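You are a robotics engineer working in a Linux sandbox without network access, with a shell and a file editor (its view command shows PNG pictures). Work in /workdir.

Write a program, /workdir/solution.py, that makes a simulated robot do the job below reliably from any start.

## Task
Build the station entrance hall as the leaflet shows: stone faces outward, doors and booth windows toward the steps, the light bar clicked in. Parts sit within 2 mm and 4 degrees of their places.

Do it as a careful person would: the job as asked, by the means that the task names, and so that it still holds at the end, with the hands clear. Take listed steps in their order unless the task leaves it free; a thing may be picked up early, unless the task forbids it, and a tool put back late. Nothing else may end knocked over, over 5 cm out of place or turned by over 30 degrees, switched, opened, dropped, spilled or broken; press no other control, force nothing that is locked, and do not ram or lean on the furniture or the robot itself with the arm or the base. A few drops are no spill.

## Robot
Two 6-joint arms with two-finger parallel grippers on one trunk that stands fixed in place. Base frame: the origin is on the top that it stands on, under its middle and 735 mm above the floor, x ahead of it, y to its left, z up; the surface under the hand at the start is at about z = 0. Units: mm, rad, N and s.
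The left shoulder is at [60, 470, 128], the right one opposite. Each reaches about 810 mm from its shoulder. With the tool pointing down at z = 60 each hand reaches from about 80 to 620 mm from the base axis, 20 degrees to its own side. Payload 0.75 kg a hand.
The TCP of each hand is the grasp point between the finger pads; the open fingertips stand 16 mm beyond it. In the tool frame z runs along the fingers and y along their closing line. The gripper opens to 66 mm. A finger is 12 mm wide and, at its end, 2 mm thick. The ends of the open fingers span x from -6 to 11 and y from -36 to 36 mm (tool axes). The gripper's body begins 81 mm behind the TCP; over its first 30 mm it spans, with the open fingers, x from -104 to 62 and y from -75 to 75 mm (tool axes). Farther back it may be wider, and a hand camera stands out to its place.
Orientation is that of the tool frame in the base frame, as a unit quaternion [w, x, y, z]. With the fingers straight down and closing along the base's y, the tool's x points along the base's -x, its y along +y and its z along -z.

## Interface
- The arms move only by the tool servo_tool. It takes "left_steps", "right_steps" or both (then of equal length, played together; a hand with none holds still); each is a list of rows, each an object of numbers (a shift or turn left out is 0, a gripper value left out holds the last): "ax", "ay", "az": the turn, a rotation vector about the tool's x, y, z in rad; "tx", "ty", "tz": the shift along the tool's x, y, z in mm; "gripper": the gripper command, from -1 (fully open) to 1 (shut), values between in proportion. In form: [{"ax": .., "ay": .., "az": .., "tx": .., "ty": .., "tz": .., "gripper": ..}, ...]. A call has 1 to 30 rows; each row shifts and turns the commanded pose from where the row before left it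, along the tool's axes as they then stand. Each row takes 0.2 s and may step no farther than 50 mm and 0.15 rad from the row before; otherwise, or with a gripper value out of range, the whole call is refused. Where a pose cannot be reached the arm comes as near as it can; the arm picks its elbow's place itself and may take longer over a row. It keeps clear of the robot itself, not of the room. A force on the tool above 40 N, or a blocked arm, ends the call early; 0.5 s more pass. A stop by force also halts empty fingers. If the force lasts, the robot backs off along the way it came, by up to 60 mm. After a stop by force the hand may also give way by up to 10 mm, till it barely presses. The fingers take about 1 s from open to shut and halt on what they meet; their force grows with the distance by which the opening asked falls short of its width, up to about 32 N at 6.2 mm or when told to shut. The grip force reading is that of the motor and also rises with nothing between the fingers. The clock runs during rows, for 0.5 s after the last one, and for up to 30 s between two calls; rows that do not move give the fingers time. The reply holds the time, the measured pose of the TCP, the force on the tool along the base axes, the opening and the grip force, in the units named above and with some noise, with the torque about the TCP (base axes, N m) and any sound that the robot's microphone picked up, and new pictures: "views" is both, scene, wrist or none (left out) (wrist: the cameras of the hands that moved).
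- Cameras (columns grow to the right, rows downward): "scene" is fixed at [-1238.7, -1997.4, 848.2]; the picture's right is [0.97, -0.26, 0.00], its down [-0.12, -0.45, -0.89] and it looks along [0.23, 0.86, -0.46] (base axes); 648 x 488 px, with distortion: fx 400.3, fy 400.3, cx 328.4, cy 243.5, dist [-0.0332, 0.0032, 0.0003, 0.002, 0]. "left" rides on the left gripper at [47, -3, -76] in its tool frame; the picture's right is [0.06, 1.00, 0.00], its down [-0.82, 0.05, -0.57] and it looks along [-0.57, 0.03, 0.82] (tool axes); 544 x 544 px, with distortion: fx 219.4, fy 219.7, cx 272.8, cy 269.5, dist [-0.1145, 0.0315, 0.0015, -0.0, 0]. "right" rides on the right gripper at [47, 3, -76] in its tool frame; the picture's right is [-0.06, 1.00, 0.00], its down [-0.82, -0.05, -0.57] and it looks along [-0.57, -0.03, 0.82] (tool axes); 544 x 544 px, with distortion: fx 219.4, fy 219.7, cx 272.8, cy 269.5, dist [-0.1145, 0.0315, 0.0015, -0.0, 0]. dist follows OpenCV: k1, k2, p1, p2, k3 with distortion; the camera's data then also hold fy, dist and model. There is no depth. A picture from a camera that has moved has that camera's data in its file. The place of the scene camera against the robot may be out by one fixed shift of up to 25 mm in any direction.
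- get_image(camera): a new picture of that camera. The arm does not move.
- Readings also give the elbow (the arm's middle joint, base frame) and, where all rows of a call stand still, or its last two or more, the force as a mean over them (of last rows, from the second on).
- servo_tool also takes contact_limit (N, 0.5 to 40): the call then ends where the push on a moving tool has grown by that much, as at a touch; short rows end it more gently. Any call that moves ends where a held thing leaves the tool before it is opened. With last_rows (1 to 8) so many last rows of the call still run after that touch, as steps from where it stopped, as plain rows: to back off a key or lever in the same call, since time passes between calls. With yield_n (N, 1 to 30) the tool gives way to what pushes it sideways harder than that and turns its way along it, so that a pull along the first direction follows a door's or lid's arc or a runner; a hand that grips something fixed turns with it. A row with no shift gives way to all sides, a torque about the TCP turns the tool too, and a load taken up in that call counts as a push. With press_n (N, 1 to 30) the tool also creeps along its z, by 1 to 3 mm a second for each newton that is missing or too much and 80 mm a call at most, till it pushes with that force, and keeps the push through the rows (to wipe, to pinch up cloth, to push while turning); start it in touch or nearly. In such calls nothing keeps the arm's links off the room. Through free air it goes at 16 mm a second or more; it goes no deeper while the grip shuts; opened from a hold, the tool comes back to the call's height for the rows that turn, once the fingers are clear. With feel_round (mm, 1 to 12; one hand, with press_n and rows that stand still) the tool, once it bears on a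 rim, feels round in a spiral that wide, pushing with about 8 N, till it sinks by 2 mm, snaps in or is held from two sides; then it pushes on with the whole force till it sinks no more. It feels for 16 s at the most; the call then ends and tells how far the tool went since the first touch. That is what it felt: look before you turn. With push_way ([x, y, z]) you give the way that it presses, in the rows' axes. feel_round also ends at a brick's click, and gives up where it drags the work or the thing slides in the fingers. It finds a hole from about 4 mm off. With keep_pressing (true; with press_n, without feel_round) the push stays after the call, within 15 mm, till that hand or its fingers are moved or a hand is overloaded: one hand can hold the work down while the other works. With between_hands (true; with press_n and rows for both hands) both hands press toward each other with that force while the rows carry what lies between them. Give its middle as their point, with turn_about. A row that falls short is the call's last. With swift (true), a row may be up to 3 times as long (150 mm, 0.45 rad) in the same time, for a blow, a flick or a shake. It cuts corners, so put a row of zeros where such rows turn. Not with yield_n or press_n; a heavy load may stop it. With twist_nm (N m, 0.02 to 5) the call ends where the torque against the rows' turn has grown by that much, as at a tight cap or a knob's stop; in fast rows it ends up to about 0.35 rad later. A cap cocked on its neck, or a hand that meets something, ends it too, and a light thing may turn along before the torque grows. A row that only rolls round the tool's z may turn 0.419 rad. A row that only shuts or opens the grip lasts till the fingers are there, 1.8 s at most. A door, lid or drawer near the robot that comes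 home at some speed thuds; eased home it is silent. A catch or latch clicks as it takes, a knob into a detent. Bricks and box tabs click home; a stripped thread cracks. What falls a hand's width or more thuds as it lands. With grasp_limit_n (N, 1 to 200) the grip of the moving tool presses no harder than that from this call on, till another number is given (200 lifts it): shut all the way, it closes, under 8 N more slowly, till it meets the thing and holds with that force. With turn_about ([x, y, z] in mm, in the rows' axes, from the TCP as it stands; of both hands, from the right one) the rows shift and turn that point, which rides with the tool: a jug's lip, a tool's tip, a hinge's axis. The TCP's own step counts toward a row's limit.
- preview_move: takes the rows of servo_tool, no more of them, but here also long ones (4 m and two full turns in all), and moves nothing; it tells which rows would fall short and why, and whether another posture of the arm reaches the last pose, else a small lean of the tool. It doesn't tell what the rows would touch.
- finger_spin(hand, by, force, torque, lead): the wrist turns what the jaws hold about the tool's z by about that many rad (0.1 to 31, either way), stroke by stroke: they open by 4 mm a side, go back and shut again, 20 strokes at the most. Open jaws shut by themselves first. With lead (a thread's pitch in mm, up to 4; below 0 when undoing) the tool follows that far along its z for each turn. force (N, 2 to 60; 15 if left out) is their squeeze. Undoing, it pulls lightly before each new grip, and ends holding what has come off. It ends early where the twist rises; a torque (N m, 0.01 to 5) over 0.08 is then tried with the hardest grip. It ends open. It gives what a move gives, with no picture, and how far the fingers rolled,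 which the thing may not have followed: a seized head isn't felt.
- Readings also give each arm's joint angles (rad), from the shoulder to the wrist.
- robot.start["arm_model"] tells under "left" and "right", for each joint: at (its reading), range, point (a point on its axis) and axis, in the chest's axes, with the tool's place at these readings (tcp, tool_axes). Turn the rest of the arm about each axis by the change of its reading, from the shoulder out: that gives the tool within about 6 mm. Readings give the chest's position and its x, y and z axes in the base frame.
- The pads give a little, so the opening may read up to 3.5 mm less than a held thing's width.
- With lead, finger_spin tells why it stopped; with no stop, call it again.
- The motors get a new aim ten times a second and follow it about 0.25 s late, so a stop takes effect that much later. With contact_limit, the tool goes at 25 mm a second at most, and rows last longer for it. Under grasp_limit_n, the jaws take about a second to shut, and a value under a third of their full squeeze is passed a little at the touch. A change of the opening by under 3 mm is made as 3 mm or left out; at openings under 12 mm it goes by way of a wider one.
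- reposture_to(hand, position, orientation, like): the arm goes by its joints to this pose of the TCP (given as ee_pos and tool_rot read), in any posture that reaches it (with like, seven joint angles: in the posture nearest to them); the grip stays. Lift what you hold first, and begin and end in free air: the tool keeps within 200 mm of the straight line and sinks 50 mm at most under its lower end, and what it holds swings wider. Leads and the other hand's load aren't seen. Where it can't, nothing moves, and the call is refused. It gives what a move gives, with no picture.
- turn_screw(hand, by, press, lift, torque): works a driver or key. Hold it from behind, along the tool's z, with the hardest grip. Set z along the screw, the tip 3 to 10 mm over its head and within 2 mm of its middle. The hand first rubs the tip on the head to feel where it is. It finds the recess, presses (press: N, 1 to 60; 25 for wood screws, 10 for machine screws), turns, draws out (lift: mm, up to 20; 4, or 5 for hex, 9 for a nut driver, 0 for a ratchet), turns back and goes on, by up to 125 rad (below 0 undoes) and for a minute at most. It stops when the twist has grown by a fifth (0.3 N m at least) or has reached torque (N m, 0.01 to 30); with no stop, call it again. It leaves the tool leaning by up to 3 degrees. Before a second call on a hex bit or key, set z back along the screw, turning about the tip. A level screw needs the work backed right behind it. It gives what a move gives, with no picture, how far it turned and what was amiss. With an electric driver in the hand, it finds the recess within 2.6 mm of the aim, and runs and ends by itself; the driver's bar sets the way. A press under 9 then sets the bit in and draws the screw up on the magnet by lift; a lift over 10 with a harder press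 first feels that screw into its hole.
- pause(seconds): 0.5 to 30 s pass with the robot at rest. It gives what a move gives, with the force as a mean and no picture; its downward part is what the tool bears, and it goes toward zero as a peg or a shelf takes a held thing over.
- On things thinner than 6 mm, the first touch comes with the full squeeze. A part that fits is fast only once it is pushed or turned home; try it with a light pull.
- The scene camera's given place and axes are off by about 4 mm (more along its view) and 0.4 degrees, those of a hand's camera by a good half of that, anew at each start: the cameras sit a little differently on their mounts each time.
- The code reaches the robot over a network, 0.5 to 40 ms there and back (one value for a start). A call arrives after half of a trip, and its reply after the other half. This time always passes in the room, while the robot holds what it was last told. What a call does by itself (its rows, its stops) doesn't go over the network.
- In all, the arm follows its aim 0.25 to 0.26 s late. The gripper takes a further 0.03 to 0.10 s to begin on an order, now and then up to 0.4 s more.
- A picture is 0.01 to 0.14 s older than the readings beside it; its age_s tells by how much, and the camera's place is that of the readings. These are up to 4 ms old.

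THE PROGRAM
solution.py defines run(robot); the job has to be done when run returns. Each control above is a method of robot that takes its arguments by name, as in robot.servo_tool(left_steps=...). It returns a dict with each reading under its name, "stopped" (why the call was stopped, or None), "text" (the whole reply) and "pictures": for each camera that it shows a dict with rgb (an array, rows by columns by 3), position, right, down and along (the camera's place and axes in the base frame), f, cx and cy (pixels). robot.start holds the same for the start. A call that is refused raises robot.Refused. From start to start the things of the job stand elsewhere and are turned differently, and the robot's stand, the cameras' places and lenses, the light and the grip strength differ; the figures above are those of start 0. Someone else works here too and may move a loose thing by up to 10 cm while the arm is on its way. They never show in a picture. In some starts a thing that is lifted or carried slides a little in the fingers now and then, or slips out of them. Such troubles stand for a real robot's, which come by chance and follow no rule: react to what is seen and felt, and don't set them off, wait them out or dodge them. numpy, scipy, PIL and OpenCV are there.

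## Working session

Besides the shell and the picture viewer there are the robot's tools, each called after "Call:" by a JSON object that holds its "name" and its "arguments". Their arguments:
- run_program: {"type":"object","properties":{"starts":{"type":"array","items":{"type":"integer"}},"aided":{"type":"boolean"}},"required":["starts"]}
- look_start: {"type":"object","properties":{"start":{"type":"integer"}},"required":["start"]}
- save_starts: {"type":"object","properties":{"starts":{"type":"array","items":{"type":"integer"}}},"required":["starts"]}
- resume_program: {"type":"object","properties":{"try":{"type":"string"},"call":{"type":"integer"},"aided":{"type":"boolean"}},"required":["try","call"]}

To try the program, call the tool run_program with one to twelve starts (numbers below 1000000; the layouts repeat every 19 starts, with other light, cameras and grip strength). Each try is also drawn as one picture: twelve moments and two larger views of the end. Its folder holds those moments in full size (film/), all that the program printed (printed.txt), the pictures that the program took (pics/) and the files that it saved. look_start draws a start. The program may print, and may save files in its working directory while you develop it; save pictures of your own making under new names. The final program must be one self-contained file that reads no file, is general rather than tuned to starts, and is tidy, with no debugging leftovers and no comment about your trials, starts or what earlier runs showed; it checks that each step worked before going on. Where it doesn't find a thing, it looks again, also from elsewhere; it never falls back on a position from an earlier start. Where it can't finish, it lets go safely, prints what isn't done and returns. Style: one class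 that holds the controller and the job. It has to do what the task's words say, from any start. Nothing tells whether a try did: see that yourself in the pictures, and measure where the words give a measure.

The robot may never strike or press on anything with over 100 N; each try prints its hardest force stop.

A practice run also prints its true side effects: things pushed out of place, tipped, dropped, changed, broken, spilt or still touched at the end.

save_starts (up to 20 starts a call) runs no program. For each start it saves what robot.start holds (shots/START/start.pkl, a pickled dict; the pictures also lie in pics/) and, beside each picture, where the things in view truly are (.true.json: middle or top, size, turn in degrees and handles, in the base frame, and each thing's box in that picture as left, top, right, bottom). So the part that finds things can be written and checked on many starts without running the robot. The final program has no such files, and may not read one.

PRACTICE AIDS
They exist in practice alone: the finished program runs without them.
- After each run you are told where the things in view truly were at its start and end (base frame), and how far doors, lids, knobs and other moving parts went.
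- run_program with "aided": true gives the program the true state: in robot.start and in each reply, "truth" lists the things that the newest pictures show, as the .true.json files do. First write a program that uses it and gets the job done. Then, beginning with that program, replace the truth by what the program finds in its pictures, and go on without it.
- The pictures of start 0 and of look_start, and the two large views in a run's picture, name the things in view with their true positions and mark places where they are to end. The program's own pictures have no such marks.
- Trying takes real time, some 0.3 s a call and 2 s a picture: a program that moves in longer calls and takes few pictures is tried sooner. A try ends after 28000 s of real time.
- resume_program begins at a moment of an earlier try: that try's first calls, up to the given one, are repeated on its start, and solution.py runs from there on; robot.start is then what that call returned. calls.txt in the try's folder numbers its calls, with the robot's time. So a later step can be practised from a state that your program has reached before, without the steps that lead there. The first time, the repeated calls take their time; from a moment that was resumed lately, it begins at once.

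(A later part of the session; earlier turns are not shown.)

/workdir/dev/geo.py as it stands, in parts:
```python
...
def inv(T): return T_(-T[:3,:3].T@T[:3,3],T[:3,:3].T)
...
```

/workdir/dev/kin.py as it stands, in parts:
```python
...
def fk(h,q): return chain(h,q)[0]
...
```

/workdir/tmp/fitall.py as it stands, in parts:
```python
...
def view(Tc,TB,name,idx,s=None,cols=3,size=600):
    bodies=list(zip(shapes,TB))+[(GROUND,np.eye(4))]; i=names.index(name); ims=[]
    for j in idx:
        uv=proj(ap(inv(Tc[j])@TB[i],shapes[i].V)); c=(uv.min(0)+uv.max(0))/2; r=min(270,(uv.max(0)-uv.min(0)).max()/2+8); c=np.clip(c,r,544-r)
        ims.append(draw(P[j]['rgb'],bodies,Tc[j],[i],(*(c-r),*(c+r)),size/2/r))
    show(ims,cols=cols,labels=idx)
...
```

View /workdir/tmp/m.png

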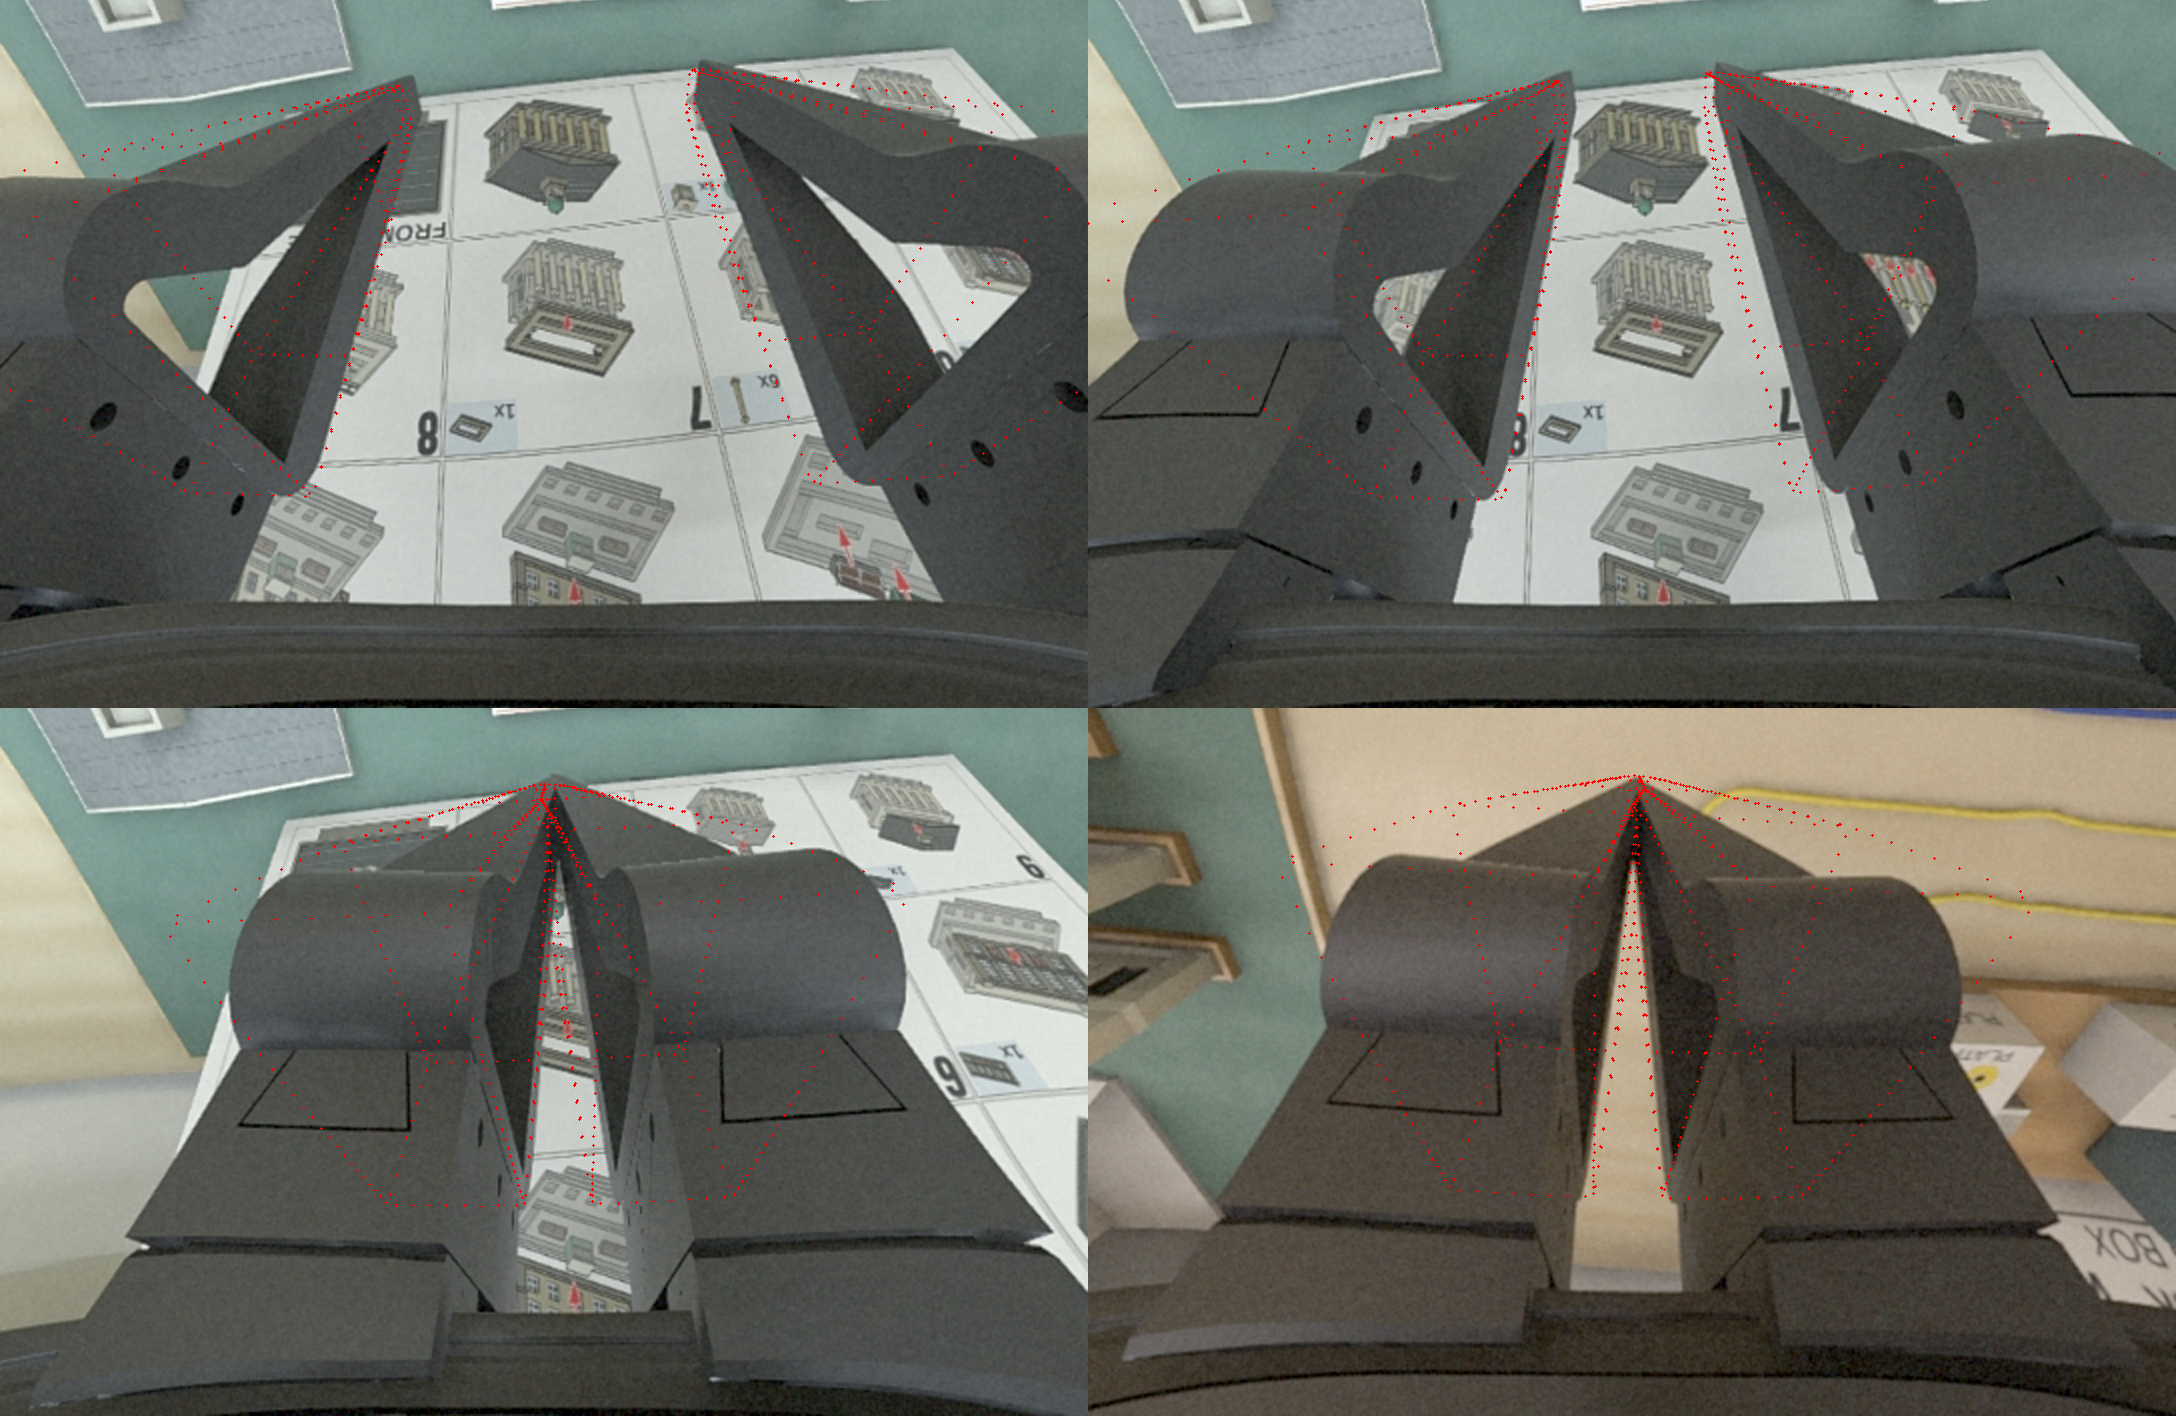

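```bash
mkdir -p /workdir/src && cd /workdir && cat > src/a_geometry.py <<'E'
"""Builds the model station entrance hall with two soft arms and their hand cameras.

The parts are known by their shapes and are found by fitting these shapes to the
pictures. The base plate anchors the frame in which the arms are calibrated.
"""
from itertools import product
from types import SimpleNamespace as Record

import cv2
import numpy as np
from scipy.spatial import ConvexHull
from scipy.spatial.transform import Rotation

# ------------------------------------------------------------------ geometry

DEG = np.pi / 180
X, Y, Z = np.eye(3)


def frame(p=(0, 0, 0), R=np.eye(3)):
    T = np.eye(4)
    T[:3, :3], T[:3, 3] = R, p
    return T


def inverse(T):
    return frame(-T[:3, 3] @ T[:3, :3], T[:3, :3].T)


def carry(T, points):
    return np.asarray(points) @ T[:3, :3].T + T[:3, 3]


def skew(v):
    return np.array([[0, -v[2], v[1]], [v[2], 0, -v[0]], [-v[1], v[0], 0]])


def spin(v):
    """The rotation matrix of a rotation vector."""
    angle = np.sqrt(np.dot(v, v)) + 1e-12
    K = skew(v) / angle
    return np.eye(3) + np.sin(angle) * K + (1 - np.cos(angle)) * K @ K


def nudge(T, x):
    """T shifted by x[:3] and turned about its own origin by x[3:], in world axes."""
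    return frame(T[:3, 3] + x[:3], spin(x[3:]) @ T[:3, :3])


def offset(A, B):
    """The nudge that takes B to A."""
    return np.r_[A[:3, 3] - B[:3, 3], Rotation.from_matrix(A[:3, :3] @ B[:3, :3].T).as_rotvec()]


def shifted(T, v):
    return frame(T[:3, 3] + v, T[:3, :3])


def upright(x, y, z, yaw=0):
    return frame((x, y, z), spin(Z * yaw))


def heading(T):
    return np.arctan2(T[1, 0], T[0, 0])


def tightness(mm, degrees):
    """The information matrix of a pose that is known to within these spreads."""
    return np.diag(np.r_[np.ones(3) / mm, np.ones(3) / degrees / DEG] ** 2)


def downward(yaw, pitch=0):
    """A tool that points down, its camera on the side opposite to yaw, leaning toward yaw."""
    return spin(Z * yaw) @ spin(-Y * pitch) @ np.diag([-1.0, 1, -1])


# ---------------------------------------------------------------- kinematics

HANDS = ('right', 'left')
SHOULDER = {'left': np.array([60, 470, 128.0]), 'right': np.array([60, -470, 128.0])}
JOINT_SIGNS = {'left': np.array([-1, 1, 1, -1, 1, -1]), 'right': np.ones(6)}
UPPER_ARM, FOREARM, HAND = np.array([59.75, 0, 300.03]), 300.0, 199.73
JOINT_LOW = np.array([-2.6, -1.2, 0.36, -2.9, 0.2, -3.0])
JOINT_HIGH = np.array([2.6, 1.2, 2.9, 2.9, 2.15, 3.0])
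LINK_WEIGHTS = (7.8, 8.8, 8.8)
FRICTION_MIDDLE = np.array([0, -0.35, 0.4, 0, 0, 0]) * DEG
FRICTION_BAND = np.array([0.35, 0.8, 0.6, 0.4, 0.4, 0.5]) * DEG


def chain(hand, q):
    """The tool's pose, and a point on and the direction of each joint's axis."""
    R1 = spin(Z * q[0])
    R2 = R1 @ spin(Y * q[1])
    R3 = R2 @ spin(Y * q[2])
    R4 = R3 @ spin(Z * q[3])
    R6 = R4 @ spin(Y * q[4]) @ spin(Z * q[5])
    shoulder = SHOULDER[hand]
    elbow = shoulder + R2 @ UPPER_ARM
    wrist = elbow + R3[:, 2] * FOREARM
    return (frame(wrist + R6[:, 2] * HAND, R6),
            np.array([shoulder, shoulder, elbow, wrist, wrist, wrist]),
            np.array([Z, R1[:, 1], R1[:, 1], R3[:, 2], R4[:, 1], R6[:, 2]]))


def jacobian(points, axes, at):
    return np.vstack([np.cross(axes, at - points).T, axes.T])


def joints_of(hand, T):
    """The elbow-up joint angles of a tool pose, or None beyond the arm's length."""
    w = T[:3, 3] - HAND * T[:3, 2] - SHOULDER[hand]
    upper, crook = np.linalg.norm(UPPER_ARM), np.arctan2(UPPER_ARM[0], UPPER_ARM[2])
    c = (w @ w - upper ** 2 - FOREARM ** 2) / (2 * upper * FOREARM)
    if abs(c) > 1:
        return None
    bend = np.arccos(c)
    q1 = np.arctan2(w[1], w[0])
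    q2 = (np.arctan2(np.hypot(w[0], w[1]), w[2]) - crook
          - np.arctan2(FOREARM * np.sin(bend), upper + FOREARM * c))
    M = (spin(Z * q1) @ spin(Y * (q2 + bend + crook))).T @ T[:3, :3]
    return np.array([q1, q2, bend + crook, np.arctan2(M[1, 2], M[0, 2]),
                     np.arccos(np.clip(M[2, 2], -1, 1)), np.arctan2(M[2, 1], -M[2, 0])])


def gravity_torques(hand, q):
    T, points, axes = chain(hand, q)
    centres = ((points[1] + points[2]) / 2, (points[2] + points[3]) / 2, points[3] + T[:3, 2] * 100)
    levers = np.cross(Z, axes)
    return -sum(weight / 1000 * ((points - centre) * levers).sum(1) * (np.arange(6) <= last)
                for weight, centre, last in zip(LINK_WEIGHTS, centres, (1, 2, 5))) * -1


E
cat > src/b_shapes.py <<'E'
# -------------------------------------------------------------------- shapes

(ANY, HIDDEN, MAT, TABLE, PLY, PAVING, PIT, STONE, WHITE, CREAM, SAND, SLATE, BROWN, GREEN, TEAL,
 GLASS, LED, ORANGE, DARK, RED) = range(20)
COLOURS = np.array([
    (0, 0, 0), (0, 0, 0), (70, 108, 92), (185, 170, 130), (165, 145, 100), (160, 166, 160),
    (85, 90, 88), (170, 175, 160), (200, 208, 198), (200, 200, 165), (190, 185, 125),
    (85, 98, 100), (105, 70, 52), (35, 75, 40), (75, 145, 115), (25, 32, 36), (250, 252, 250),
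    (240, 190, 120), (40, 42, 42), (120, 45, 25)], float)


def box(xs, ys, zs, stuff):
    return np.array(list(product(xs, ys, zs)), float), stuff


def block(w, d, z0, z1, stuff, x=0, y=0):
    return box((x - w / 2, x + w / 2), (y - d / 2, y + d / 2), (z0, z1), stuff)


def lathe(rings, stuff, n=16):
    a = (np.arange(n) + 0.5) * 2 * np.pi / n
    return np.vstack([np.c_[r * np.cos(a), r * np.sin(a), np.full(n, z)] for r, z in rings]), stuff


def slab(w, d, z0, z1, stuff, holes):
    """A plate with holes (w, d, x, y), cut into boxes."""
    ys = sorted({-d / 2, d / 2} | {y + s * hd / 2 for _, hd, _, y in holes for s in (-1, 1)})
    boxes = []
    for y0, y1 in zip(ys, ys[1:]):
        cuts = [x + s * hw / 2 for hw, hd, x, y in holes for s in (-1, 1)
                if abs((y0 + y1) / 2 - y) < hd / 2]
        xs = [-w / 2] + sorted(cuts) + [w / 2]
        boxes += [box(span, (y0, y1), (z0, z1), stuff) for span in zip(xs[::2], xs[1::2])]
    return boxes


def shape(solids, step=2.5):
    """A union of convex solids, with points along the edges that lie in the open."""
    planes, starts, stuffs, rows = [], [], [], []
    for corners, stuff in solids:
        hull = ConvexHull(corners)
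        faces, face_of = np.unique(hull.equations.round(5), axis=0, return_inverse=True)
        starts.append(len(planes))
        planes += list(faces)
        stuffs += [stuff] * len(faces)
        for i, k in product(range(len(face_of)), range(3)):
            j = hull.neighbors[i, k]
            if i < j and face_of[i] != face_of[j]:
                a, b = corners[np.delete(hull.simplices[i], k)]
                length = np.linalg.norm(b - a)
                n = max(1, int(length / step))
                rows += [np.r_[a + t * (b - a), (b - a) / length, faces[face_of[i], :3],
                               faces[face_of[j], :3]] for t in (np.arange(n) + 0.5) / n]
    corners = np.vstack([c for c, _ in solids])
    s = Record(planes=np.array(planes, np.float32), starts=np.array(starts), stuffs=np.array(stuffs),
               owner=np.repeat(np.arange(len(starts)), np.diff(np.r_[starts, len(planes)])),
               corners=corners, low=corners.min(0), high=corners.max(0))
    s.middle = (s.low + s.high) / 2
    p, along, n1, n2 = np.split(np.array(rows), 4, 1)
    free = (gap(s, p + 0.15 * (n1 - 0.6 * n2)) > 0) | (gap(s, p + 0.15 * (n2 - 0.6 * n1)) > 0)
    s.points, s.along, s.n1, s.n2 = p[free], along[free], n1[free], n2[free]
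    return s


def gap(s, points):
    """A lower bound of each point's distance from the shape; below 0 inside it."""
    heights = points.astype(np.float32) @ s.planes[:, :3].T + s.planes[:, 3]
    return np.maximum.reduceat(heights, s.starts, 1).min(1)


def cast(bodies, origin, rays):
    """For each unit ray the distance, index, stuff and normal of the body that it meets."""
    n = len(rays)
    reach, who, stuff, normal = np.full(n, np.inf), np.full(n, -1), np.zeros(n, int), np.zeros((n, 3))
    for i, body in enumerate(bodies):
        s, R = body.shape, body.T[:3, :3]
        o, d = (origin - body.T[:3, 3]) @ R, rays @ R + 1e-9
        a, b = (s.low - o) / d, (s.high - o) / d
        near, far = np.minimum(a, b).max(1), np.maximum(a, b).min(1)
        hits = np.flatnonzero((near <= far) & (far > 0) & (near < reach))
        batch = 1000000 // len(s.planes)
        for k in (hits[j:j + batch] for j in range(0, len(hits), batch)):
            slope = d[k].astype(np.float32) @ s.planes[:, :3].T + 1e-12
            t = -(s.planes[:, :3] @ o + s.planes[:, 3]).astype(np.float32) / slope
            enter = np.where(slope < 0, t, -np.inf)
            inward = np.maximum.reduceat(enter, s.starts, 1)
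            outward = np.minimum.reduceat(np.where(slope > 0, t, np.inf), s.starts, 1)
            inward[(inward > outward) | (inward <= 0)] = np.inf
            face = np.where(s.owner == inward.argmin(1)[:, None], enter, -np.inf).argmax(1)
            nearer = inward.min(1) < reach[k]
            k, face = k[nearer], face[nearer]
            reach[k], who[k], stuff[k] = inward.min(1)[nearer], i, s.stuffs[face]
            normal[k] = s.planes[face, :3] @ R.T
    return reach, who, stuff, normal


def shade(stuff, normal):
    return COLOURS[stuff] * (0.55 + 0.45 * np.clip(normal[:, 2], -0.4, 1))[:, None]


def body(form, T, info=None, **more):
    """A shape in the world; with info, a fit may move it about the pose that it has now."""
    return Record(shape=form, T=T, prior=T, info=info, **more)


E
cat > src/c_parts.py <<'E'
# ------------------------------------------------------------ kit and hands
# A part's frame: origin in the middle of its foot, x along it, front toward -y.

MAT_TOP, PLATE_TOP, SOCKET_DEPTH, PLAY = 9.0, 21.0, 4.0, 0.4
COLUMN_XS = [(k - 2.5) * 32.12 for k in range(6)]
SOCKETS = ([(174, 14, 0, 50.1), (174, 14, 0, -14.2), (30, 18, 0, 30)]
           + [(12, 46, s * 80.3, 18) for s in (-1, 1)] + [(36, 14, s * 44.1, 18) for s in (-1, 1)]
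           + [(16, 16, x, -48.3) for x in COLUMN_XS])


def gable(w, d, z0, eave, ridge, stuff):
    outline = ((-w / 2, z0), (w / 2, z0), (-w / 2, eave), (w / 2, eave), (0, ridge))
    return np.array([(x, y, z) for y in (-d / 2, d / 2) for x, z in outline], float), stuff


PLATE = shape(slab(189, 127, -SOCKET_DEPTH, 0, PAVING,
                   [(w + 2 * PLAY, d + 2 * PLAY, x, y) for w, d, x, y in SOCKETS])
              + [block(189, 127, MAT_TOP - PLATE_TOP, -SOCKET_DEPTH, PIT)])
COLUMN = shape([block(16, 16, 0, 8, SAND), lathe([(6, 8), (5.5, 97)], SAND),
                block(14.7, 14.7, 97, 100, SAND), lathe([(2, 100), (2, 105), (1, 106)], SAND, 8)])
WALL = shape([block(174, 14, 0, 7.5, STONE), block(150, 6, 7.5, 100, STONE)]
             + [block(14, 14, 7.5, 100, STONE, x=s * 80) for s in (-1, 1)])
SIDE = shape([block(46, 12, 0, 7.5, STONE), block(46, 6, 7.5, 100, STONE)])
FRAME = shape(slab(187, 125, 17.7, 22.4, WHITE, [(180, 118, 0, 0)])
              + slab(178, 115, 0, 17.7, STONE, [(146.6, 49, 0, 18.5), (146.6, 15.3, 0, -30)]))
ROOF = shape([gable(179, 117, 0, 6, 30, SLATE), block(32, 32, 20, 39.5, STONE)]
             + slab(32, 32, 39.5, 43.5, STONE, [(25, 25, 0, 0)]))
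TURRET = shape([block(24, 24, 0, 34, STONE), block(28, 28, 34, 37, WHITE),
                lathe([(3, 37), (3, 43), (2, 44)], STONE, 8)])
DOME = shape([lathe([(12, 0), (12, 12), (11, 16.6), (8.5, 20.5), (4.6, 23), (1.5, 24)], TEAL),
              lathe([(1.5, 24), (0.3, 30)], TEAL, 6)])
BOOTH = shape([block(30, 18, 0, 33, GREEN), block(32, 20, 33, 35.6, WHITE)])
BENCH = shape([block(36, 14, 0, 5.5, PIT), block(36, 12, 5.5, 10, BROWN), block(36, 3, 10, 17, BROWN)])
BAR = shape([block(140, 12, 0, 8, LED)])


def taper(sections, stuff):
    return np.array([(x, y, z) for z, xs, ys in sections for x in xs for y in ys], float), stuff


FINGERS = [shape([taper([(z, xs, np.multiply(ys, side)) for z, xs, ys in (
    (17, (-4, 8), (0, 2.5)), (-10, (-12, 16), (0, 11)), (-40, (-23, 26), (3, 28)),
    (-80, (-28, 30), (5, 31)))], HIDDEN)], 5) for side in (-1, 1)]
PALM = shape([box((-28, 28), (-75, 75), (-115, -72), HIDDEN),
              box((-104, -28), (-22, 22), (-130, -81), HIDDEN),
              box((-35, 35), (-35, 35), (-230, -115), HIDDEN)], 8)


def hand_bodies(T, opening):
    return [body(PALM, T)] + [body(finger, T @ frame(Y * side * opening / 2))
                              for finger, side in zip(FINGERS, (-1, 1))]


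E
cat > src/d_vision.py <<'E'
# -------------------------------------------------------------------- vision

EDGE_NOISE = 0.7


def project(lens, points):
    """The pixels of points given in the camera's frame."""
    fx, fy, cx, cy, k1, k2, p1, p2 = lens
    z = np.maximum(points[..., 2], 1e-3)
    x, y = points[..., 0] / z, points[..., 1] / z
    r = np.minimum(x * x + y * y, 9)
    g = 1 + r * (k1 + k2 * r)
    return np.stack([fx * (x * g + 2 * p1 * x * y + p2 * (r + 2 * x * x)) + cx,
                     fy * (y * g + p1 * (r + 2 * y * y) + 2 * p2 * x * y) + cy], -1)


def rays_of(lens, pixels):
    rays = np.concatenate([(pixels - lens[2:4]) / lens[:2], np.ones_like(pixels[..., :1])], -1)
    for _ in range(20):
        rays[..., :2] -= 0.9 * (project(lens, rays) - pixels) / lens[:2]
    return rays / np.linalg.norm(rays, axis=-1, keepdims=True)


def pick(image, pixels):
    pixels = pixels.astype(np.float32)
    return cv2.remap(image, pixels[..., 0], pixels[..., 1], cv2.INTER_CUBIC,
                     borderMode=cv2.BORDER_REPLICATE)


def outline(view, thing, others):
    """The edge points of a body that should show in a view, with their expected contrast."""
    s, M = thing.shape, inverse(view.T) @ thing.T
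    P = carry(M, s.points)
    front1, front2 = (((n @ M[:3, :3].T) * P).sum(1) < 0 for n in (s.n1, s.n2))
    uv = project(view.lens, P)
    k = np.flatnonzero(((front1 != front2) | (front1 & ((s.n1 * s.n2).sum(1) < 0.8))) & (P[:, 2] > 10)
                       & (uv.min(1) > 5) & (uv[:, 0] < view.image.shape[1] - 6) & (uv[:, 1] < 440))
    P, uv, along = P[k], uv[k], s.along[k] @ M[:3, :3].T
    tangent = project(view.lens, P + 0.2 * along) - uv
    length = np.linalg.norm(tangent, axis=1) + 1e-9
    normal = tangent[:, ::-1] * (-1, 1) / length[:, None]
    side = np.cross(P, along)
    side /= np.linalg.norm(side, axis=1, keepdims=True) + 1e-9
    rate = ((project(view.lens, P + 0.2 * side) - uv) * normal).sum(1, keepdims=True) / 0.2 + 1e-9
    probes = np.vstack([P + side / rate * d for d in (-1, 1, 0, -4, 4)])
    distance = np.linalg.norm(probes, axis=1)
    bodies = [thing] + [b for b in others if b is not thing] + view.screens
    hit = cast(bodies, view.T[:3, 3], probes / distance[:, None] @ view.T[:3, :3].T)
    reach, who, stuff, distance = (a.reshape(5, -1) for a in (*hit[:3], distance))
    colour = shade(hit[2], hit[3]).reshape(5, len(k), 3)
    contrast = colour[1] - colour[0]
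    ok = ((reach[2] > distance[2] - 0.6) & (stuff != HIDDEN).all(0) & (who[:2] == 0).any(0)
          & (length * P[:, 2] > 0.05 * view.lens[0]) & (np.abs(contrast).max(1) > 12)
          & ((who[:2] == 0) | (reach[:2] > distance[2] - 1.5)).all(0))
    contrast *= (stuff[:2] != ANY).all(0)[:, None]
    return Record(view=view, thing=thing, index=k[ok], points=s.points[k[ok]], uv=uv[ok],
                  normal=normal[ok], contrast=contrast[ok], gain=(side * rate)[ok], depth=P[ok, 2])


def find_edges(line, reach, count=4):
    """Adds to an outline the offsets and strengths of the edges found across it."""
    steps = np.arange(-reach - 1.5, reach + 1.6, 0.5)
    across = line.uv[:, None] + steps[:, None] * line.normal[:, None]
    tangent = line.normal[:, None, ::-1] * (1, -1)
    profile = sum(pick(line.view.image, across + s * tangent) for s in (-1, 0, 1)) / 3
    light = (np.maximum(profile, 0) / 255) ** 2.2
    after, before = light[:, 3:] + light[:, 2:-1], light[:, 1:-2] + light[:, :-3]
    size = np.linalg.norm(line.contrast, axis=1, keepdims=True)
    slope = np.where(size > 45, np.einsum('nkc,nc->nk', after - before, line.contrast / (size + 1e-9)),
                     np.linalg.norm(after - before, axis=2))
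    a, b, c = slope[:, :-2], slope[:, 1:-1], slope[:, 2:]
    strength = b * 58 * ((after + before).mean(2)[:, 1:-1] / 4 + 0.004) ** -0.545
    strength *= (b > a) & (b >= c) & (strength > 5)
    place = steps[2:-3] + 0.25 + 0.25 * np.clip((a - c) / np.minimum(a - 2 * b + c, -1e-6), -2, 2)
    best = np.argsort(-strength, 1)[:, :count]
    line.offsets = np.take_along_axis(place, best, 1)
    line.strengths = np.minimum(np.abs(np.take_along_axis(strength, best, 1)), 60) ** 1.5
    return line


def agreement(line, M, sigma):
    """Each outline point's miss in pixels and its weight, with the body at M in the camera."""
    P = carry(M, line.points)
    miss = line.offsets - ((line.gain * P).sum(1) * line.depth / P[:, 2])[:, None]
    weight = line.strengths * np.exp(-0.5 * (miss / sigma) ** 2)
    total = weight.sum(1)
    return (weight * miss).sum(1) / (total + 1e-9), total / (total + 40)


def fit(views, things, others, stages):
    """Moves the views, and the things that are free, till outlines and pictures agree.

    Each stage is a search width and the falling tolerances, in pixels. Each thing gets the
    count of its outline points and the share of them that were found; returns the covariance.
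    """
    free = [item for item in views + things if item.info is not None]
    slot = {id(item): slice(6 * i, 6 * i + 6) for i, item in enumerate(free)}
    for reach, sigmas in stages:
        lines = [outline(view, thing, things + others) for view in views for thing in things]
        lines = [find_edges(line, reach) for line in lines if len(line.uv)]
        for sigma in sigmas:
            H, pull = np.zeros((6 * len(free),) * 2), np.zeros(6 * len(free))
            for item in free:
                H[slot[id(item)], slot[id(item)]] = item.info
                pull[slot[id(item)]] = item.info @ offset(item.prior, item.T)
            for line in lines:
                line.miss, line.weight = agreement(line, inverse(line.view.T) @ line.thing.T, sigma)
                P, g = carry(line.thing.T, line.points), line.gain @ line.view.T[:3, :3].T
                J = np.zeros((len(P), len(pull)))
                for item, sign in ((line.thing, 1), (line.view, -1)):
                    if item.info is not None:
                        J[:, slot[id(item)]] = sign * np.c_[g, np.cross(P - item.T[:3, 3], g)]
                weighted = J.T * line.weight / max(EDGE_NOISE, sigma) ** 2
                H += weighted @ J
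                pull += weighted @ line.miss
            step = np.linalg.solve(H, pull)
            for item in free:
                item.T = nudge(item.T, step[slot[id(item)]])
    spread = np.linalg.inv(H)
    for item in views + things:
        weights = np.concatenate([[]] + [l.weight for l in lines if item is l.thing or item is l.view])
        item.count, item.share = len(weights), weights.sum() / max(len(weights), 1)
        item.spread = spread[slot[id(item)], slot[id(item)]] if item.info is not None else None
    return lines


FINE = [(3, (1.2, 0.8, 0.7))]
NEAR = [(6, (3, 2, 1.5))] + FINE
FAR = [(12, (6, 5, 4, 3))] + NEAR


E
sed -i 's/    return -sum(weight/    return sum(weight/; s/(1, 2, 5))) \* -1/(1, 2, 5)))/' src/a_geometry.py
cat src/[a-d]_*.py > tmp/lib.py; python - <<'E'
import sys,time; sys.path[:0]=['/workdir/tmp','/workdir/dev']
t=time.time()
import lib; print(time.time()-t)
import kin, numpy as np
q=np.array([.5,.3,1.2,.2,1.4,.3])
print(np.abs(lib.chain('right',q)[0]-kin.fk('right',q)).max(), lib.joints_of('right',kin.fk('right',q)))
def grav(h,q):
    T,P,A=kin.chain(h,q); pts=[(P[1]+P[2])/2,P[2]*.5+P[3]*.5,P[3]+T[:3,2]*100]; ms=[.8,.9,.9]; fr=[1,2,5]
    return np.array([sum(m*A[j]@np.cross(p-P[j],[0,0,-9.81e-3]) for p,m,f in zip(pts,ms,fr) if f>=j) for j in range(6)])
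print(grav('right',q),lib.gravity_torques('right',q))
E
```

```text
0.4324615001678467
2.7213786779611837e-10 [0.5 0.3 1.2 0.2 1.4 0.3]
[ 0.    7.32  4.17 -0.17  0.21  0.  ] [ 0.    7.29  4.16 -0.17  0.21 -0.  ]
```

```bash
cd /workdir && cat > src/e_control.py <<'E'
# ---------------------------------------------------------------- controller

# Spreads of an arm's errors: joint zeros, sag per N m, the shoulder's pose, the camera's mount.
ERROR_SPREADS = np.r_[[3 * DEG] * 6, [0.3 * DEG] * 6, 10, 10, 4, 0.4 * DEG, 0.4 * DEG, 2 * DEG,
                      [2.5] * 3, [0.3 * DEG] * 3]
MODEL_NOISE = np.linalg.inv(tightness(0.25, 0.06))


class Trouble(Exception):
    """A step did not work."""


class Builder:
    """Drives the robot and builds the hall."""

    def __init__(self, robot):
        self.robot = robot
        self.arms = [Record(name=name, aim=None, errors=np.zeros(24), fixes=[], held=None,
                            doubt=np.diag(ERROR_SPREADS ** 2),
                            leads=FRICTION_MIDDLE + np.outer((-1, 1), FRICTION_BAND))
                     for name in HANDS]
        self.right, self.left = self.arms
        self.read(robot.start)
        for arm in self.arms:
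            picture = robot.start['pictures'][arm.name]
            u, _, v = np.linalg.svd(np.c_[picture['right'], picture['down'], picture['along']])
            arm.mount = inverse(chain(arm.name, arm.q)[0]) @ frame(picture['position'], u @ v)
            arm.lens = np.r_[picture['f'], picture['fy'], picture['cx'], picture['cy'], picture['dist'][:4]]
        self.ground = []
        self.fixed = []

    # ---- readings and calibration

    def read(self, reply):
        """Takes in a reply; the joint angles are sharpened by the pose that comes with them."""
        self.reply = reply
        for arm in self.arms:
            q = np.delete(reply[arm.name + '_joint angles'], 2) * JOINT_SIGNS[arm.name]
            turn = Rotation.from_quat(np.roll(reply[arm.name + '_tool_rot'], -1)).as_matrix()
            T, points, axes = chain(arm.name, q)
            J = jacobian(points, axes, T[:3, 3])
            weighted = J.T @ tightness(0.08, 0.05)
            miss = offset(frame(reply[arm.name + '_ee_pos'], turn), T)
            arm.q = q + np.linalg.solve(weighted @ J + np.eye(6) / 0.0004 ** 2, weighted @ miss)
            arm.aim = arm.q if arm.aim is None else arm.aim
            arm.opening = reply[arm.name + '_grip_width']
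            arm.force = np.array(reply[arm.name + '_contact_force'])

    def shoulder_error(self, arm):
        return nudge(frame(SHOULDER[arm.name]), arm.errors[12:18]) @ frame(-SHOULDER[arm.name])

    def joint_error(self, arm, q):
        return arm.errors[:6] + arm.errors[6:12] * gravity_torques(arm.name, q)

    def tool(self, arm, q=None):
        """Where the tool truly is at these joint readings."""
        q = arm.q if q is None else q
        return self.shoulder_error(arm) @ chain(arm.name, q + self.joint_error(arm, q))[0]

    def eye(self, arm):
        """The camera's pose in the tool's frame."""
        return nudge(arm.mount, arm.errors[18:])

    def readings_for(self, arm, T):
        """The joint readings at which the tool is truly at T, or None out of range."""
        q = joints_of(arm.name, inverse(self.shoulder_error(arm)) @ T)
        if q is None:
            return None
        q = q - self.joint_error(arm, q - self.joint_error(arm, q))
        q[5] = (q[5] + np.pi) % (2 * np.pi) - np.pi
        return q if ((q > JOINT_LOW) & (q < JOINT_HIGH)).all() else None

    def camera(self, arm, q):
        """The camera's pose at these readings and how it depends on the arm's errors."""
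        B = self.shoulder_error(arm)
        T, points, axes = chain(arm.name, q + self.joint_error(arm, q))
        T = B @ T
        C = T @ self.eye(arm)
        J = jacobian(carry(B, points), axes @ B[:3, :3].T, C[:3, 3])
        base = np.eye(6)
        base[:3, 3:] = -skew(C[:3, 3] - SHOULDER[arm.name])
        return C, np.hstack([J, J * gravity_torques(arm.name, q), base, np.kron(np.eye(2), T[:3, :3])])

    def learn(self, view):
        """Refits the arm's errors, given one more view whose true pose has been found."""
        arm = view.arm
        seen = np.linalg.inv(view.spread) - view.info
        place = nudge(view.T, np.linalg.solve(seen + 1e-4 * np.eye(6), view.info @ offset(view.T, view.prior)))
        arm.fixes.append((view.q, place, np.linalg.solve(np.eye(6) + seen @ MODEL_NOISE, seen)))
        for _ in range(3 if len(arm.fixes) < 6 else 1):
            H, pull = np.diag(ERROR_SPREADS ** -2.0), -arm.errors / ERROR_SPREADS ** 2
            for q, T, info in arm.fixes:
                C, J = self.camera(arm, q)
                miss = offset(T, C)
                weighted = J.T @ info / (1 + (miss @ info @ miss / 60) * (len(arm.fixes) > 6))
                H, pull = H + weighted @ J, pull + weighted @ miss
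            arm.doubt = np.linalg.inv(H)
            arm.errors = arm.errors + arm.doubt @ pull

    def snap(self, arm):
        picture = self.robot.get_image(camera=arm.name)['pictures'][arm.name]
        C, J = self.camera(arm, arm.q)
        screens = [b for other in self.arms for b in hand_bodies(self.tool(other), other.opening)]
        return Record(arm=arm, q=arm.q, image=picture['rgb'].astype(np.float32), lens=arm.lens, T=C,
                      prior=C, info=np.linalg.inv(J @ arm.doubt @ J.T + MODEL_NOISE), screens=screens)

    # ---- motion

    def send(self, arm, aims, rest=0, **options):
        """Plays joint aims as rows; returns why the robot stopped early, if it did."""
        rows, T = [], chain(arm.name, arm.aim)[0]
        for aim in aims:
            goal = chain(arm.name, aim)[0]
            way = offset(goal, T)
            n = int(max(np.linalg.norm(way[:3]) / 48, np.linalg.norm(way[3:]) / 0.145)) + 1
            for _ in range(n):
                row = np.r_[way[:3] @ T[:3, :3], way[3:] @ T[:3, :3]] / n
                rows.append(dict(zip(('tx', 'ty', 'tz', 'ax', 'ay', 'az'), row.tolist())))
                T = nudge(T, way / n)
        rows += [{'tz': 0.0}] * rest
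        for i in range(0, len(rows), 30):
            self.read(self.robot.servo_tool(**{arm.name + '_steps': rows[i:i + 30]}, **options))
            if self.reply['stopped']:
                break
        arm.aim = aims[-1] if len(aims) else arm.aim
        return self.reply['stopped']

    def follow(self, arm, path, rest=0, **options):
        """Leads the joints along a path of readings, each ahead by the lag that friction causes."""
        aims, at, aim = [], arm.q.copy(), arm.aim
        for q in path:
            moves = np.abs(q - at) > 0.02 * DEG
            aim = np.where(moves, q + np.where(q > at, arm.leads[1], arm.leads[0]), aim)
            rising, at = q > at, np.where(moves, q, at)
            aims.append(aim)
        before = arm.q
        stopped = self.send(arm, aims, rest, **options)
        if not stopped:
            slid = moves & (np.abs(arm.q - before) > 0.03 * DEG)
            lag = arm.aim - arm.q
            for j in np.flatnonzero(moves):
                side = int(rising[j])
                if slid[j] or (lag[j] > arm.leads[side, j]) == rising[j]:
                    arm.leads[side, j] = lag[j]
        return stopped

    def straight(self, arm, start, goal, step=30):
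        """The readings along a straight way of the tool, or None where they leave the range."""
        way = offset(goal, start)
        n = int(max(np.linalg.norm(way[:3]) / step, np.linalg.norm(way[3:]) / (step * 0.004))) + 1
        path = [self.readings_for(arm, nudge(start, way * (i + 1) / n)) for i in range(n)]
        return None if any(q is None for q in path) else path

    def glide(self, arm, goal, step=30, **options):
        path = self.straight(arm, self.tool(arm), goal, step)
        if path is None:
            raise Trouble('a pose is out of reach')
        return self.follow(arm, path, **options)

    def swing(self, arm, goal, **options):
        q = self.readings_for(arm, goal)
        if q is None:
            raise Trouble('a pose is out of reach')
        n = int(max(np.abs(q - arm.q).max() / 0.13, np.linalg.norm(offset(goal, self.tool(arm))[:3]) / 35)) + 1
        return self.follow(arm, list(np.linspace(arm.q, q, n + 1)[1:]), **options)

    def grip(self, arm, opening, **options):
        order = float(np.clip(1 - opening / 33, -1, 1))
        self.read(self.robot.servo_tool(**{arm.name + '_steps': [{'gripper': order}]}, **options))

E
cat > dev/lab.py <<'E'
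"""experiment harness around src/*"""
import glob,pickle,sys,time
exec(''.join(open(f).read() for f in sorted(glob.glob('/workdir/src/[a-e]_*.py'))))
np.set_printoptions(precision=2,suppress=True,linewidth=170)
def d6(x): return np.r_[x[:3],np.degrees(x[3:])].round(2)
def overlay(view,lines,s=3,pad=25,box=None):
    L=[l for l in lines if l.view is view]
    U=[project(view.lens,carry(inverse(view.T)@l.thing.T,l.points)) for l in L]
    if box is None:
        A=np.vstack(U) if U else np.array([[0,0],[544,544]]); box=np.clip(np.r_[A.min(0)-pad,A.max(0)+pad],0,544)
    x0,y0,x1,y1=[int(v) for v in box]
    im=cv2.resize(np.ascontiguousarray(view.image[y0:y1,x0:x1,::-1]).astype(np.uint8),None,fx=s,fy=s,interpolation=cv2.INTER_CUBIC)
    for l,u in zip(L,U):
        for p,w in zip(((u-[x0,y0]+.5)*s-.5).round().astype(int),l.weight):
            cv2.circle(im,(int(p[0]),int(p[1])),1 if s>2 else 0,(0,255,0) if w>.4 else (0,0,255),-1)
    return np.ascontiguousarray(im[::-1,::-1])
def coarse(view,thing,others):
    line=find_edges(outline(view,thing,others),36,8); best=[]
    for a,b,c in product(np.arange(-.14,.141,.015),np.arange(-.14,.141,.015),(-.05,0,.05)):
        best.append((agreement(line,inverse(view.T@frame(R=spin(np.array([a,b,c]))))@thing.T,2.5)[1].sum(),a,b,c))
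    view.T=view.T@frame(R=spin(np.array(max(best)[1:])))
class Lab(Builder):
    def __init__(s,robot,dy=0):
        super().__init__(robot); s.dy=dy; s.pics=[]; s.log=[]; s.n=0
        s.plate=body(PLATE,upright(352,-200+dy,21,-90*DEG)); s.fixed=[s.plate]
        s.ground=[body(shape([box((-500,900),(-1200,1200),(-10,0),TABLE),box((185,640),(-570+dy,200+dy),(0,9),MAT)],500),np.eye(4))]
    def read(s,reply):
        super().read(reply)
        if hasattr(s,'log'): s.log.append(dict(q=[a.q for a in s.arms],aim=[a.aim for a in s.arms],rep={k:v for k,v in reply.items() if k!='pictures'}))
        if reply['stopped']: print('   STOP',reply['stopped'])
    def snap(s,arm,tag=''):
        v=super().snap(arm); v.n=len(s.pics)
        s.pics.append(dict(rgb=v.image.astype(np.uint8),hand=arm.name,q=arm.q,T=v.T,info=v.info,tag=tag,tools=[s.tool(a) for a in s.arms],openings=[a.opening for a in s.arms],lens=v.lens,view=v)); return v
    def save(s):
        for p in s.pics:
            if 'view' in p: p['Tfit']=p.pop('view').T
        pickle.dump(dict(pics=s.pics,log=s.log,arms=[{k:v for k,v in vars(a).items() if k!='held'} for a in s.arms]),open('data.pkl','wb'))
    def looking(s,arm,target,dist,R,u=0,v=-.5):
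        return frame(np.array(target,float)-R@carry(s.eye(arm),np.array([u,v,1])*dist),R)
    def fix(s,arm,tag='cal'):
        v=s.snap(arm,tag); rough=np.sqrt(np.diag(np.linalg.inv(v.info))[3:]).max()/DEG
        if rough>1: coarse(v,s.plate,s.ground)
        fit([v],s.fixed,s.ground,FAR if rough>.3 else NEAR)
        print('fix',arm.name,v.n,'rough %.2f share %.2f n %d'%(rough,v.share,v.count),d6(offset(v.T,v.prior)))
        if v.share>.6: s.learn(v)
        return v
    def calibrate(s):
        a=s.right; c=s.plate.T[:3,3]
        for yaw,pitch,dist,u in((0,0,260,0),(20,5,220,.2),(60,15,200,-.2),(120,0,200,0),(170,-15,210,0),(60,-15,230,.3),(-30,15,200,0),(-70,0,190,-.2),(0,25,240,0),(0,-10,180,0)):
            try: s.swing(a,s.looking(a,c,dist,downward(yaw*DEG,pitch*DEG),u),rest=1)
            except Trouble: print('skip',yaw,pitch); continue
            s.fix(a)
        print('errors',np.degrees(a.errors[:12]),d6(a.errors[12:18]),d6(a.errors[18:]))
    def settle(s,arm,goal,tries=4,mm=.3,deg=.1,say=True):
        out=[]
        for i in range(tries):
            s.glide(arm,goal,10,rest=1); e=d6(offset(s.tool(arm),goal)); out.append((np.linalg.norm(e[:3]).round(2),np.linalg.norm(e[3:]).round(2)))
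            if out[-1][0]<mm and out[-1][1]<deg: break
        if say: print('  settle',' '.join('%.2f/%.2f'%o for o in out))
E
cat > solution.py <<'E'
import sys; sys.path.insert(0,'/workdir/dev')
from lab import *
def run(robot):
    b=Lab(robot); r,l=b.right,b.left
    try:
        b.swing(l,frame((300,200,230),downward(-60*DEG,20*DEG)))
        b.calibrate()
        rng=np.random.default_rng(0)
        for i in range(5):
            G=frame((320+rng.uniform(0,80),-270+rng.uniform(0,140),rng.uniform(70,140)),downward(rng.uniform(-90,90)*DEG,0))
            b.swing(r,G,rest=1); print('swing',d6(offset(b.tool(r),G)))
            for k in range(5):
                q0=r.q; b.glide(r,G,10,rest=1); print('   ',d6(offset(b.tool(r),G)),'dq',np.degrees(r.q-b.readings_for(r,G)),'lag',np.degrees(r.aim-r.q))
            for k in range(3):
                G=shifted(G,(0,0,-3)); b.glide(r,G,1,rest=1); print('  v',d6(offset(b.tool(r),G)),'dq',np.degrees(r.q-b.readings_for(r,G)),'lag',np.degrees(r.aim-r.q))
            b.read(robot.pause(seconds=5)); print('  p',d6(offset(b.tool(r),G)))
    finally: b.save()
E
```

```text
(no output)
```

Call:
{"name": "run_program", "arguments": {"starts": [10], "aided": true}}

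```text
start 10: the program ran to its end; ended at 117 s after 71 calls; force stops 0; side effects: none; picture: runs/008_start10/film.png
truly, at the start (base frame, mm): window wall middle [405.0, 35.0, 59.0], turned -90.0 degrees; door wall middle [350.0, 35.0, 59.0], turned -90.0 degrees; short side wall middle [295.0, 85.0, 59.0], turned -90.0 degrees; double bench middle [151.0, -40.0, 9.0], turned 2.0 degrees; short side wall middle [295.0, -15.0, 59.0], turned -90.0 degrees; double bench middle [115.0, -336.0, 9.0], turned -47.0 degrees; ticket booth middle [117.0, 28.0, 18.0], turned -178.0 degrees; column middle [235.0, 135.0, 62.0], turned -90.0 degrees; column middle [235.0, 95.0, 62.0], turned -90.0 degrees; column middle [235.0, 55.0, 62.0], turned -90.0 degrees; column middle [235.0, 15.0, 62.0], turned -90.0 degrees; column middle [235.0, -25.0, 62.0], turned -90.0 degrees; column middle [235.0, -65.0, 62.0], turned -90.0 degrees; ceiling frame middle [275.0, -435.0, 20.0], turned -90.0 degrees; gabled roof middle [430.0, -450.0, 31.0], turned -90.0 degrees; clock turret middle [474.0, -186.0, 31.0], turned -12.0 degrees
truly, at the end (base frame, mm): window wall middle [405.0, 35.0, 59.0], turned -90.0 degrees; door wall middle [350.0, 35.0, 59.0], turned -90.0 degrees; short side wall middle [295.0, 85.0, 59.0], turned -90.0 degrees; short side wall middle [295.0, -15.0, 59.0], turned -90.0 degrees; ticket booth middle [117.0, 28.0, 18.0], turned -178.0 degrees; column middle [235.0, 135.0, 62.0], turned -90.0 degrees; column middle [235.0, 95.0, 62.0], turned -90.0 degrees; column middle [235.0, 55.0, 62.0], turned -90.0 degrees; column middle [235.0, 15.0, 62.0], turned -90.0 degrees; column middle [235.0, -25.0, 62.0], turned -90.0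 degrees; column middle [235.0, -65.0, 62.0], turned -90.0 degrees; ceiling frame middle [275.0, -435.0, 20.0], turned -90.0 degrees; gabled roof middle [430.0, -450.0, 31.0], turned -90.0 degrees; clock turret middle [474.0, -186.0, 31.0], turned -12.0 degrees; dome middle [477.0, -255.0, 24.0], turned 31.0 degrees; light bar middle [128.0, -170.0, 4.0], turned 83.0 degrees
0.13 -0.94  0.66 -0.1  -0.34 -0.3 ]
  v [-0.49 -0.4  -2.03 -0.1   0.05 -0.22] dq [ 0.03  0.04  0.34 -0.03 -0.27  0.26] lag [ 0.11  0.02  0.33 -0.08 -0.07 -0.56]
  v [ 0.07  0.37 -0.28  0.04 -0.1   0.11] dq [ 0.05  0.01  0.04 -0.05 -0.15 -0.06] lag [-0.25  0.07  0.29 -0.05  0.08 -0.5 ]
  p [-0.16 -0.41 -1.24 -0.06  0.03  0.16]
swing [ 0.25  0.5  -0.15 -0.01 -0.08 -0.01]
    [-0.62  0.21  0.24  0.22  0.06  0.49] dq [-0.04 -0.13  0.13  0.23 -0.07 -0.6 ] lag [-0.28 -0.82  0.2  -0.29  0.23  0.  ]
    [-0.37  0.22  0.37  0.24  0.   -0.08] dq [-0.05 -0.13  0.11  0.21 -0.1  -0.04] lag [ 0.21  0.2  -0.76 -0.53  0.32  0.17]
    [-0.1  -0.21  1.1   0.04  0.04 -0.04] dq [-0.05 -0.09 -0.09  0.06  0.19 -0.03] lag [ 0.25  0.3  -0.67 -0.59  0.13  0.19]
    [-0.06 -0.57 -0.32 -0.18 -0.23 -0.13] dq [ 0.08 -0.11  0.21 -0.29 -0.2   0.3 ] lag [ 0.18  0.4  -0.01 -0.3   0.35 -0.1 ]
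    [-0.12 -0.   -1.86 -0.2   0.03 -0.06] dq [ 0.09  0.17  0.14 -0.16 -0.18  0.2 ] lag [-0.37  0.23 -0.81 -0.13  0.31 -0.2 ]
  v [-0.32 -0.6  -1.1  -0.09  0.06 -0.09] dq [-0.03  0.02  0.19 -0.05 -0.11  0.08] lag [-0.34  0.2  -0.2  -0.08  0.46 -0.27]
  v [ 0.17 -0.63  0.94  0.07 -0.02 -0.19] dq [-0.12 -0.13 -0.02  0.05  0.09  0.06] lag [ 0.3   0.36 -0.18 -0.15  0.37 -0.33]
  v [ 0.74  0.6   1.05  0.05  0.02 -0.09] dq [-0.01  0.09 -0.34  0.05  0.23  0.06] lag [ 0.3   0.26  0.16 -0.35  0.14 -0.39]
  p [ 0.26  0.57 -0.22 -0.06  0.18  0.04]
swing [ 0.27  0.55  1.21  0.13 -0.13  0.05]
    [ 0.53 -0.42 -0.93 -0.04  0.12  0.17] dq [-0.11  0.16 -0.05  0.04  0.01 -0.29] lag [-0.23  0.2   0.21 -0.38  0.13  0.19]
    [-0.02 -0.76 -0.78 -0.3   0.02  0.19] dq [ 0.02  0.09  0.02 -0.23  0.1  -0.09] lag [ 0.26 -0.91  0.19 -0.12  0.04  0.28]
    [-0.06 -0.27 -0.7  -0.17  0.04  0.11] dq [ 0.03  0.09  0.   -0.11  0.04 -0.05] lag [-0.26 -1.    0.21  0.03  0.09  0.33]
    [-0.15 -0.11  0.29 -0.01  0.01 -0.47] dq [ 0.   -0.04  0.01  0.    0.05  0.47] lag [-0.26 -0.96  0.21  0.03  0.04 -0.14]
    [-0.75 -0.53 -0.51 -0.08  0.11 -0.08] dq [ 0.01 -0.05  0.17  0.01  0.01  0.08] lag [-0.26  0.25  0.04  0.02  0.04 -0.44]
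  v [-0.39 -0.45 -0.22 -0.15  0.16 -0.08] dq [-0.01  0.05 -0.02 -0.01  0.2   0.08] lag [-0.25  0.2   0.22  0.04 -0.16 -0.51]
  v [ 0.57  0.57  0.67  0.1  -0.12 -0.05] dq [ 0.01  0.   -0.14 -0.   -0.02  0.06] lag [-0.27  0.2   0.36  0.03 -0.14 -0.58]
  v [ 0.51  0.33  1.26  0.1  -0.14 -0.07] dq [-0.01 -0.09 -0.13 -0.01  0.04  0.06] lag [-0.25  0.29  0.48  0.04 -0.18 -0.64]
  p [-0.12 -0.15  0.01  0.02 -0.02  0.02]
```

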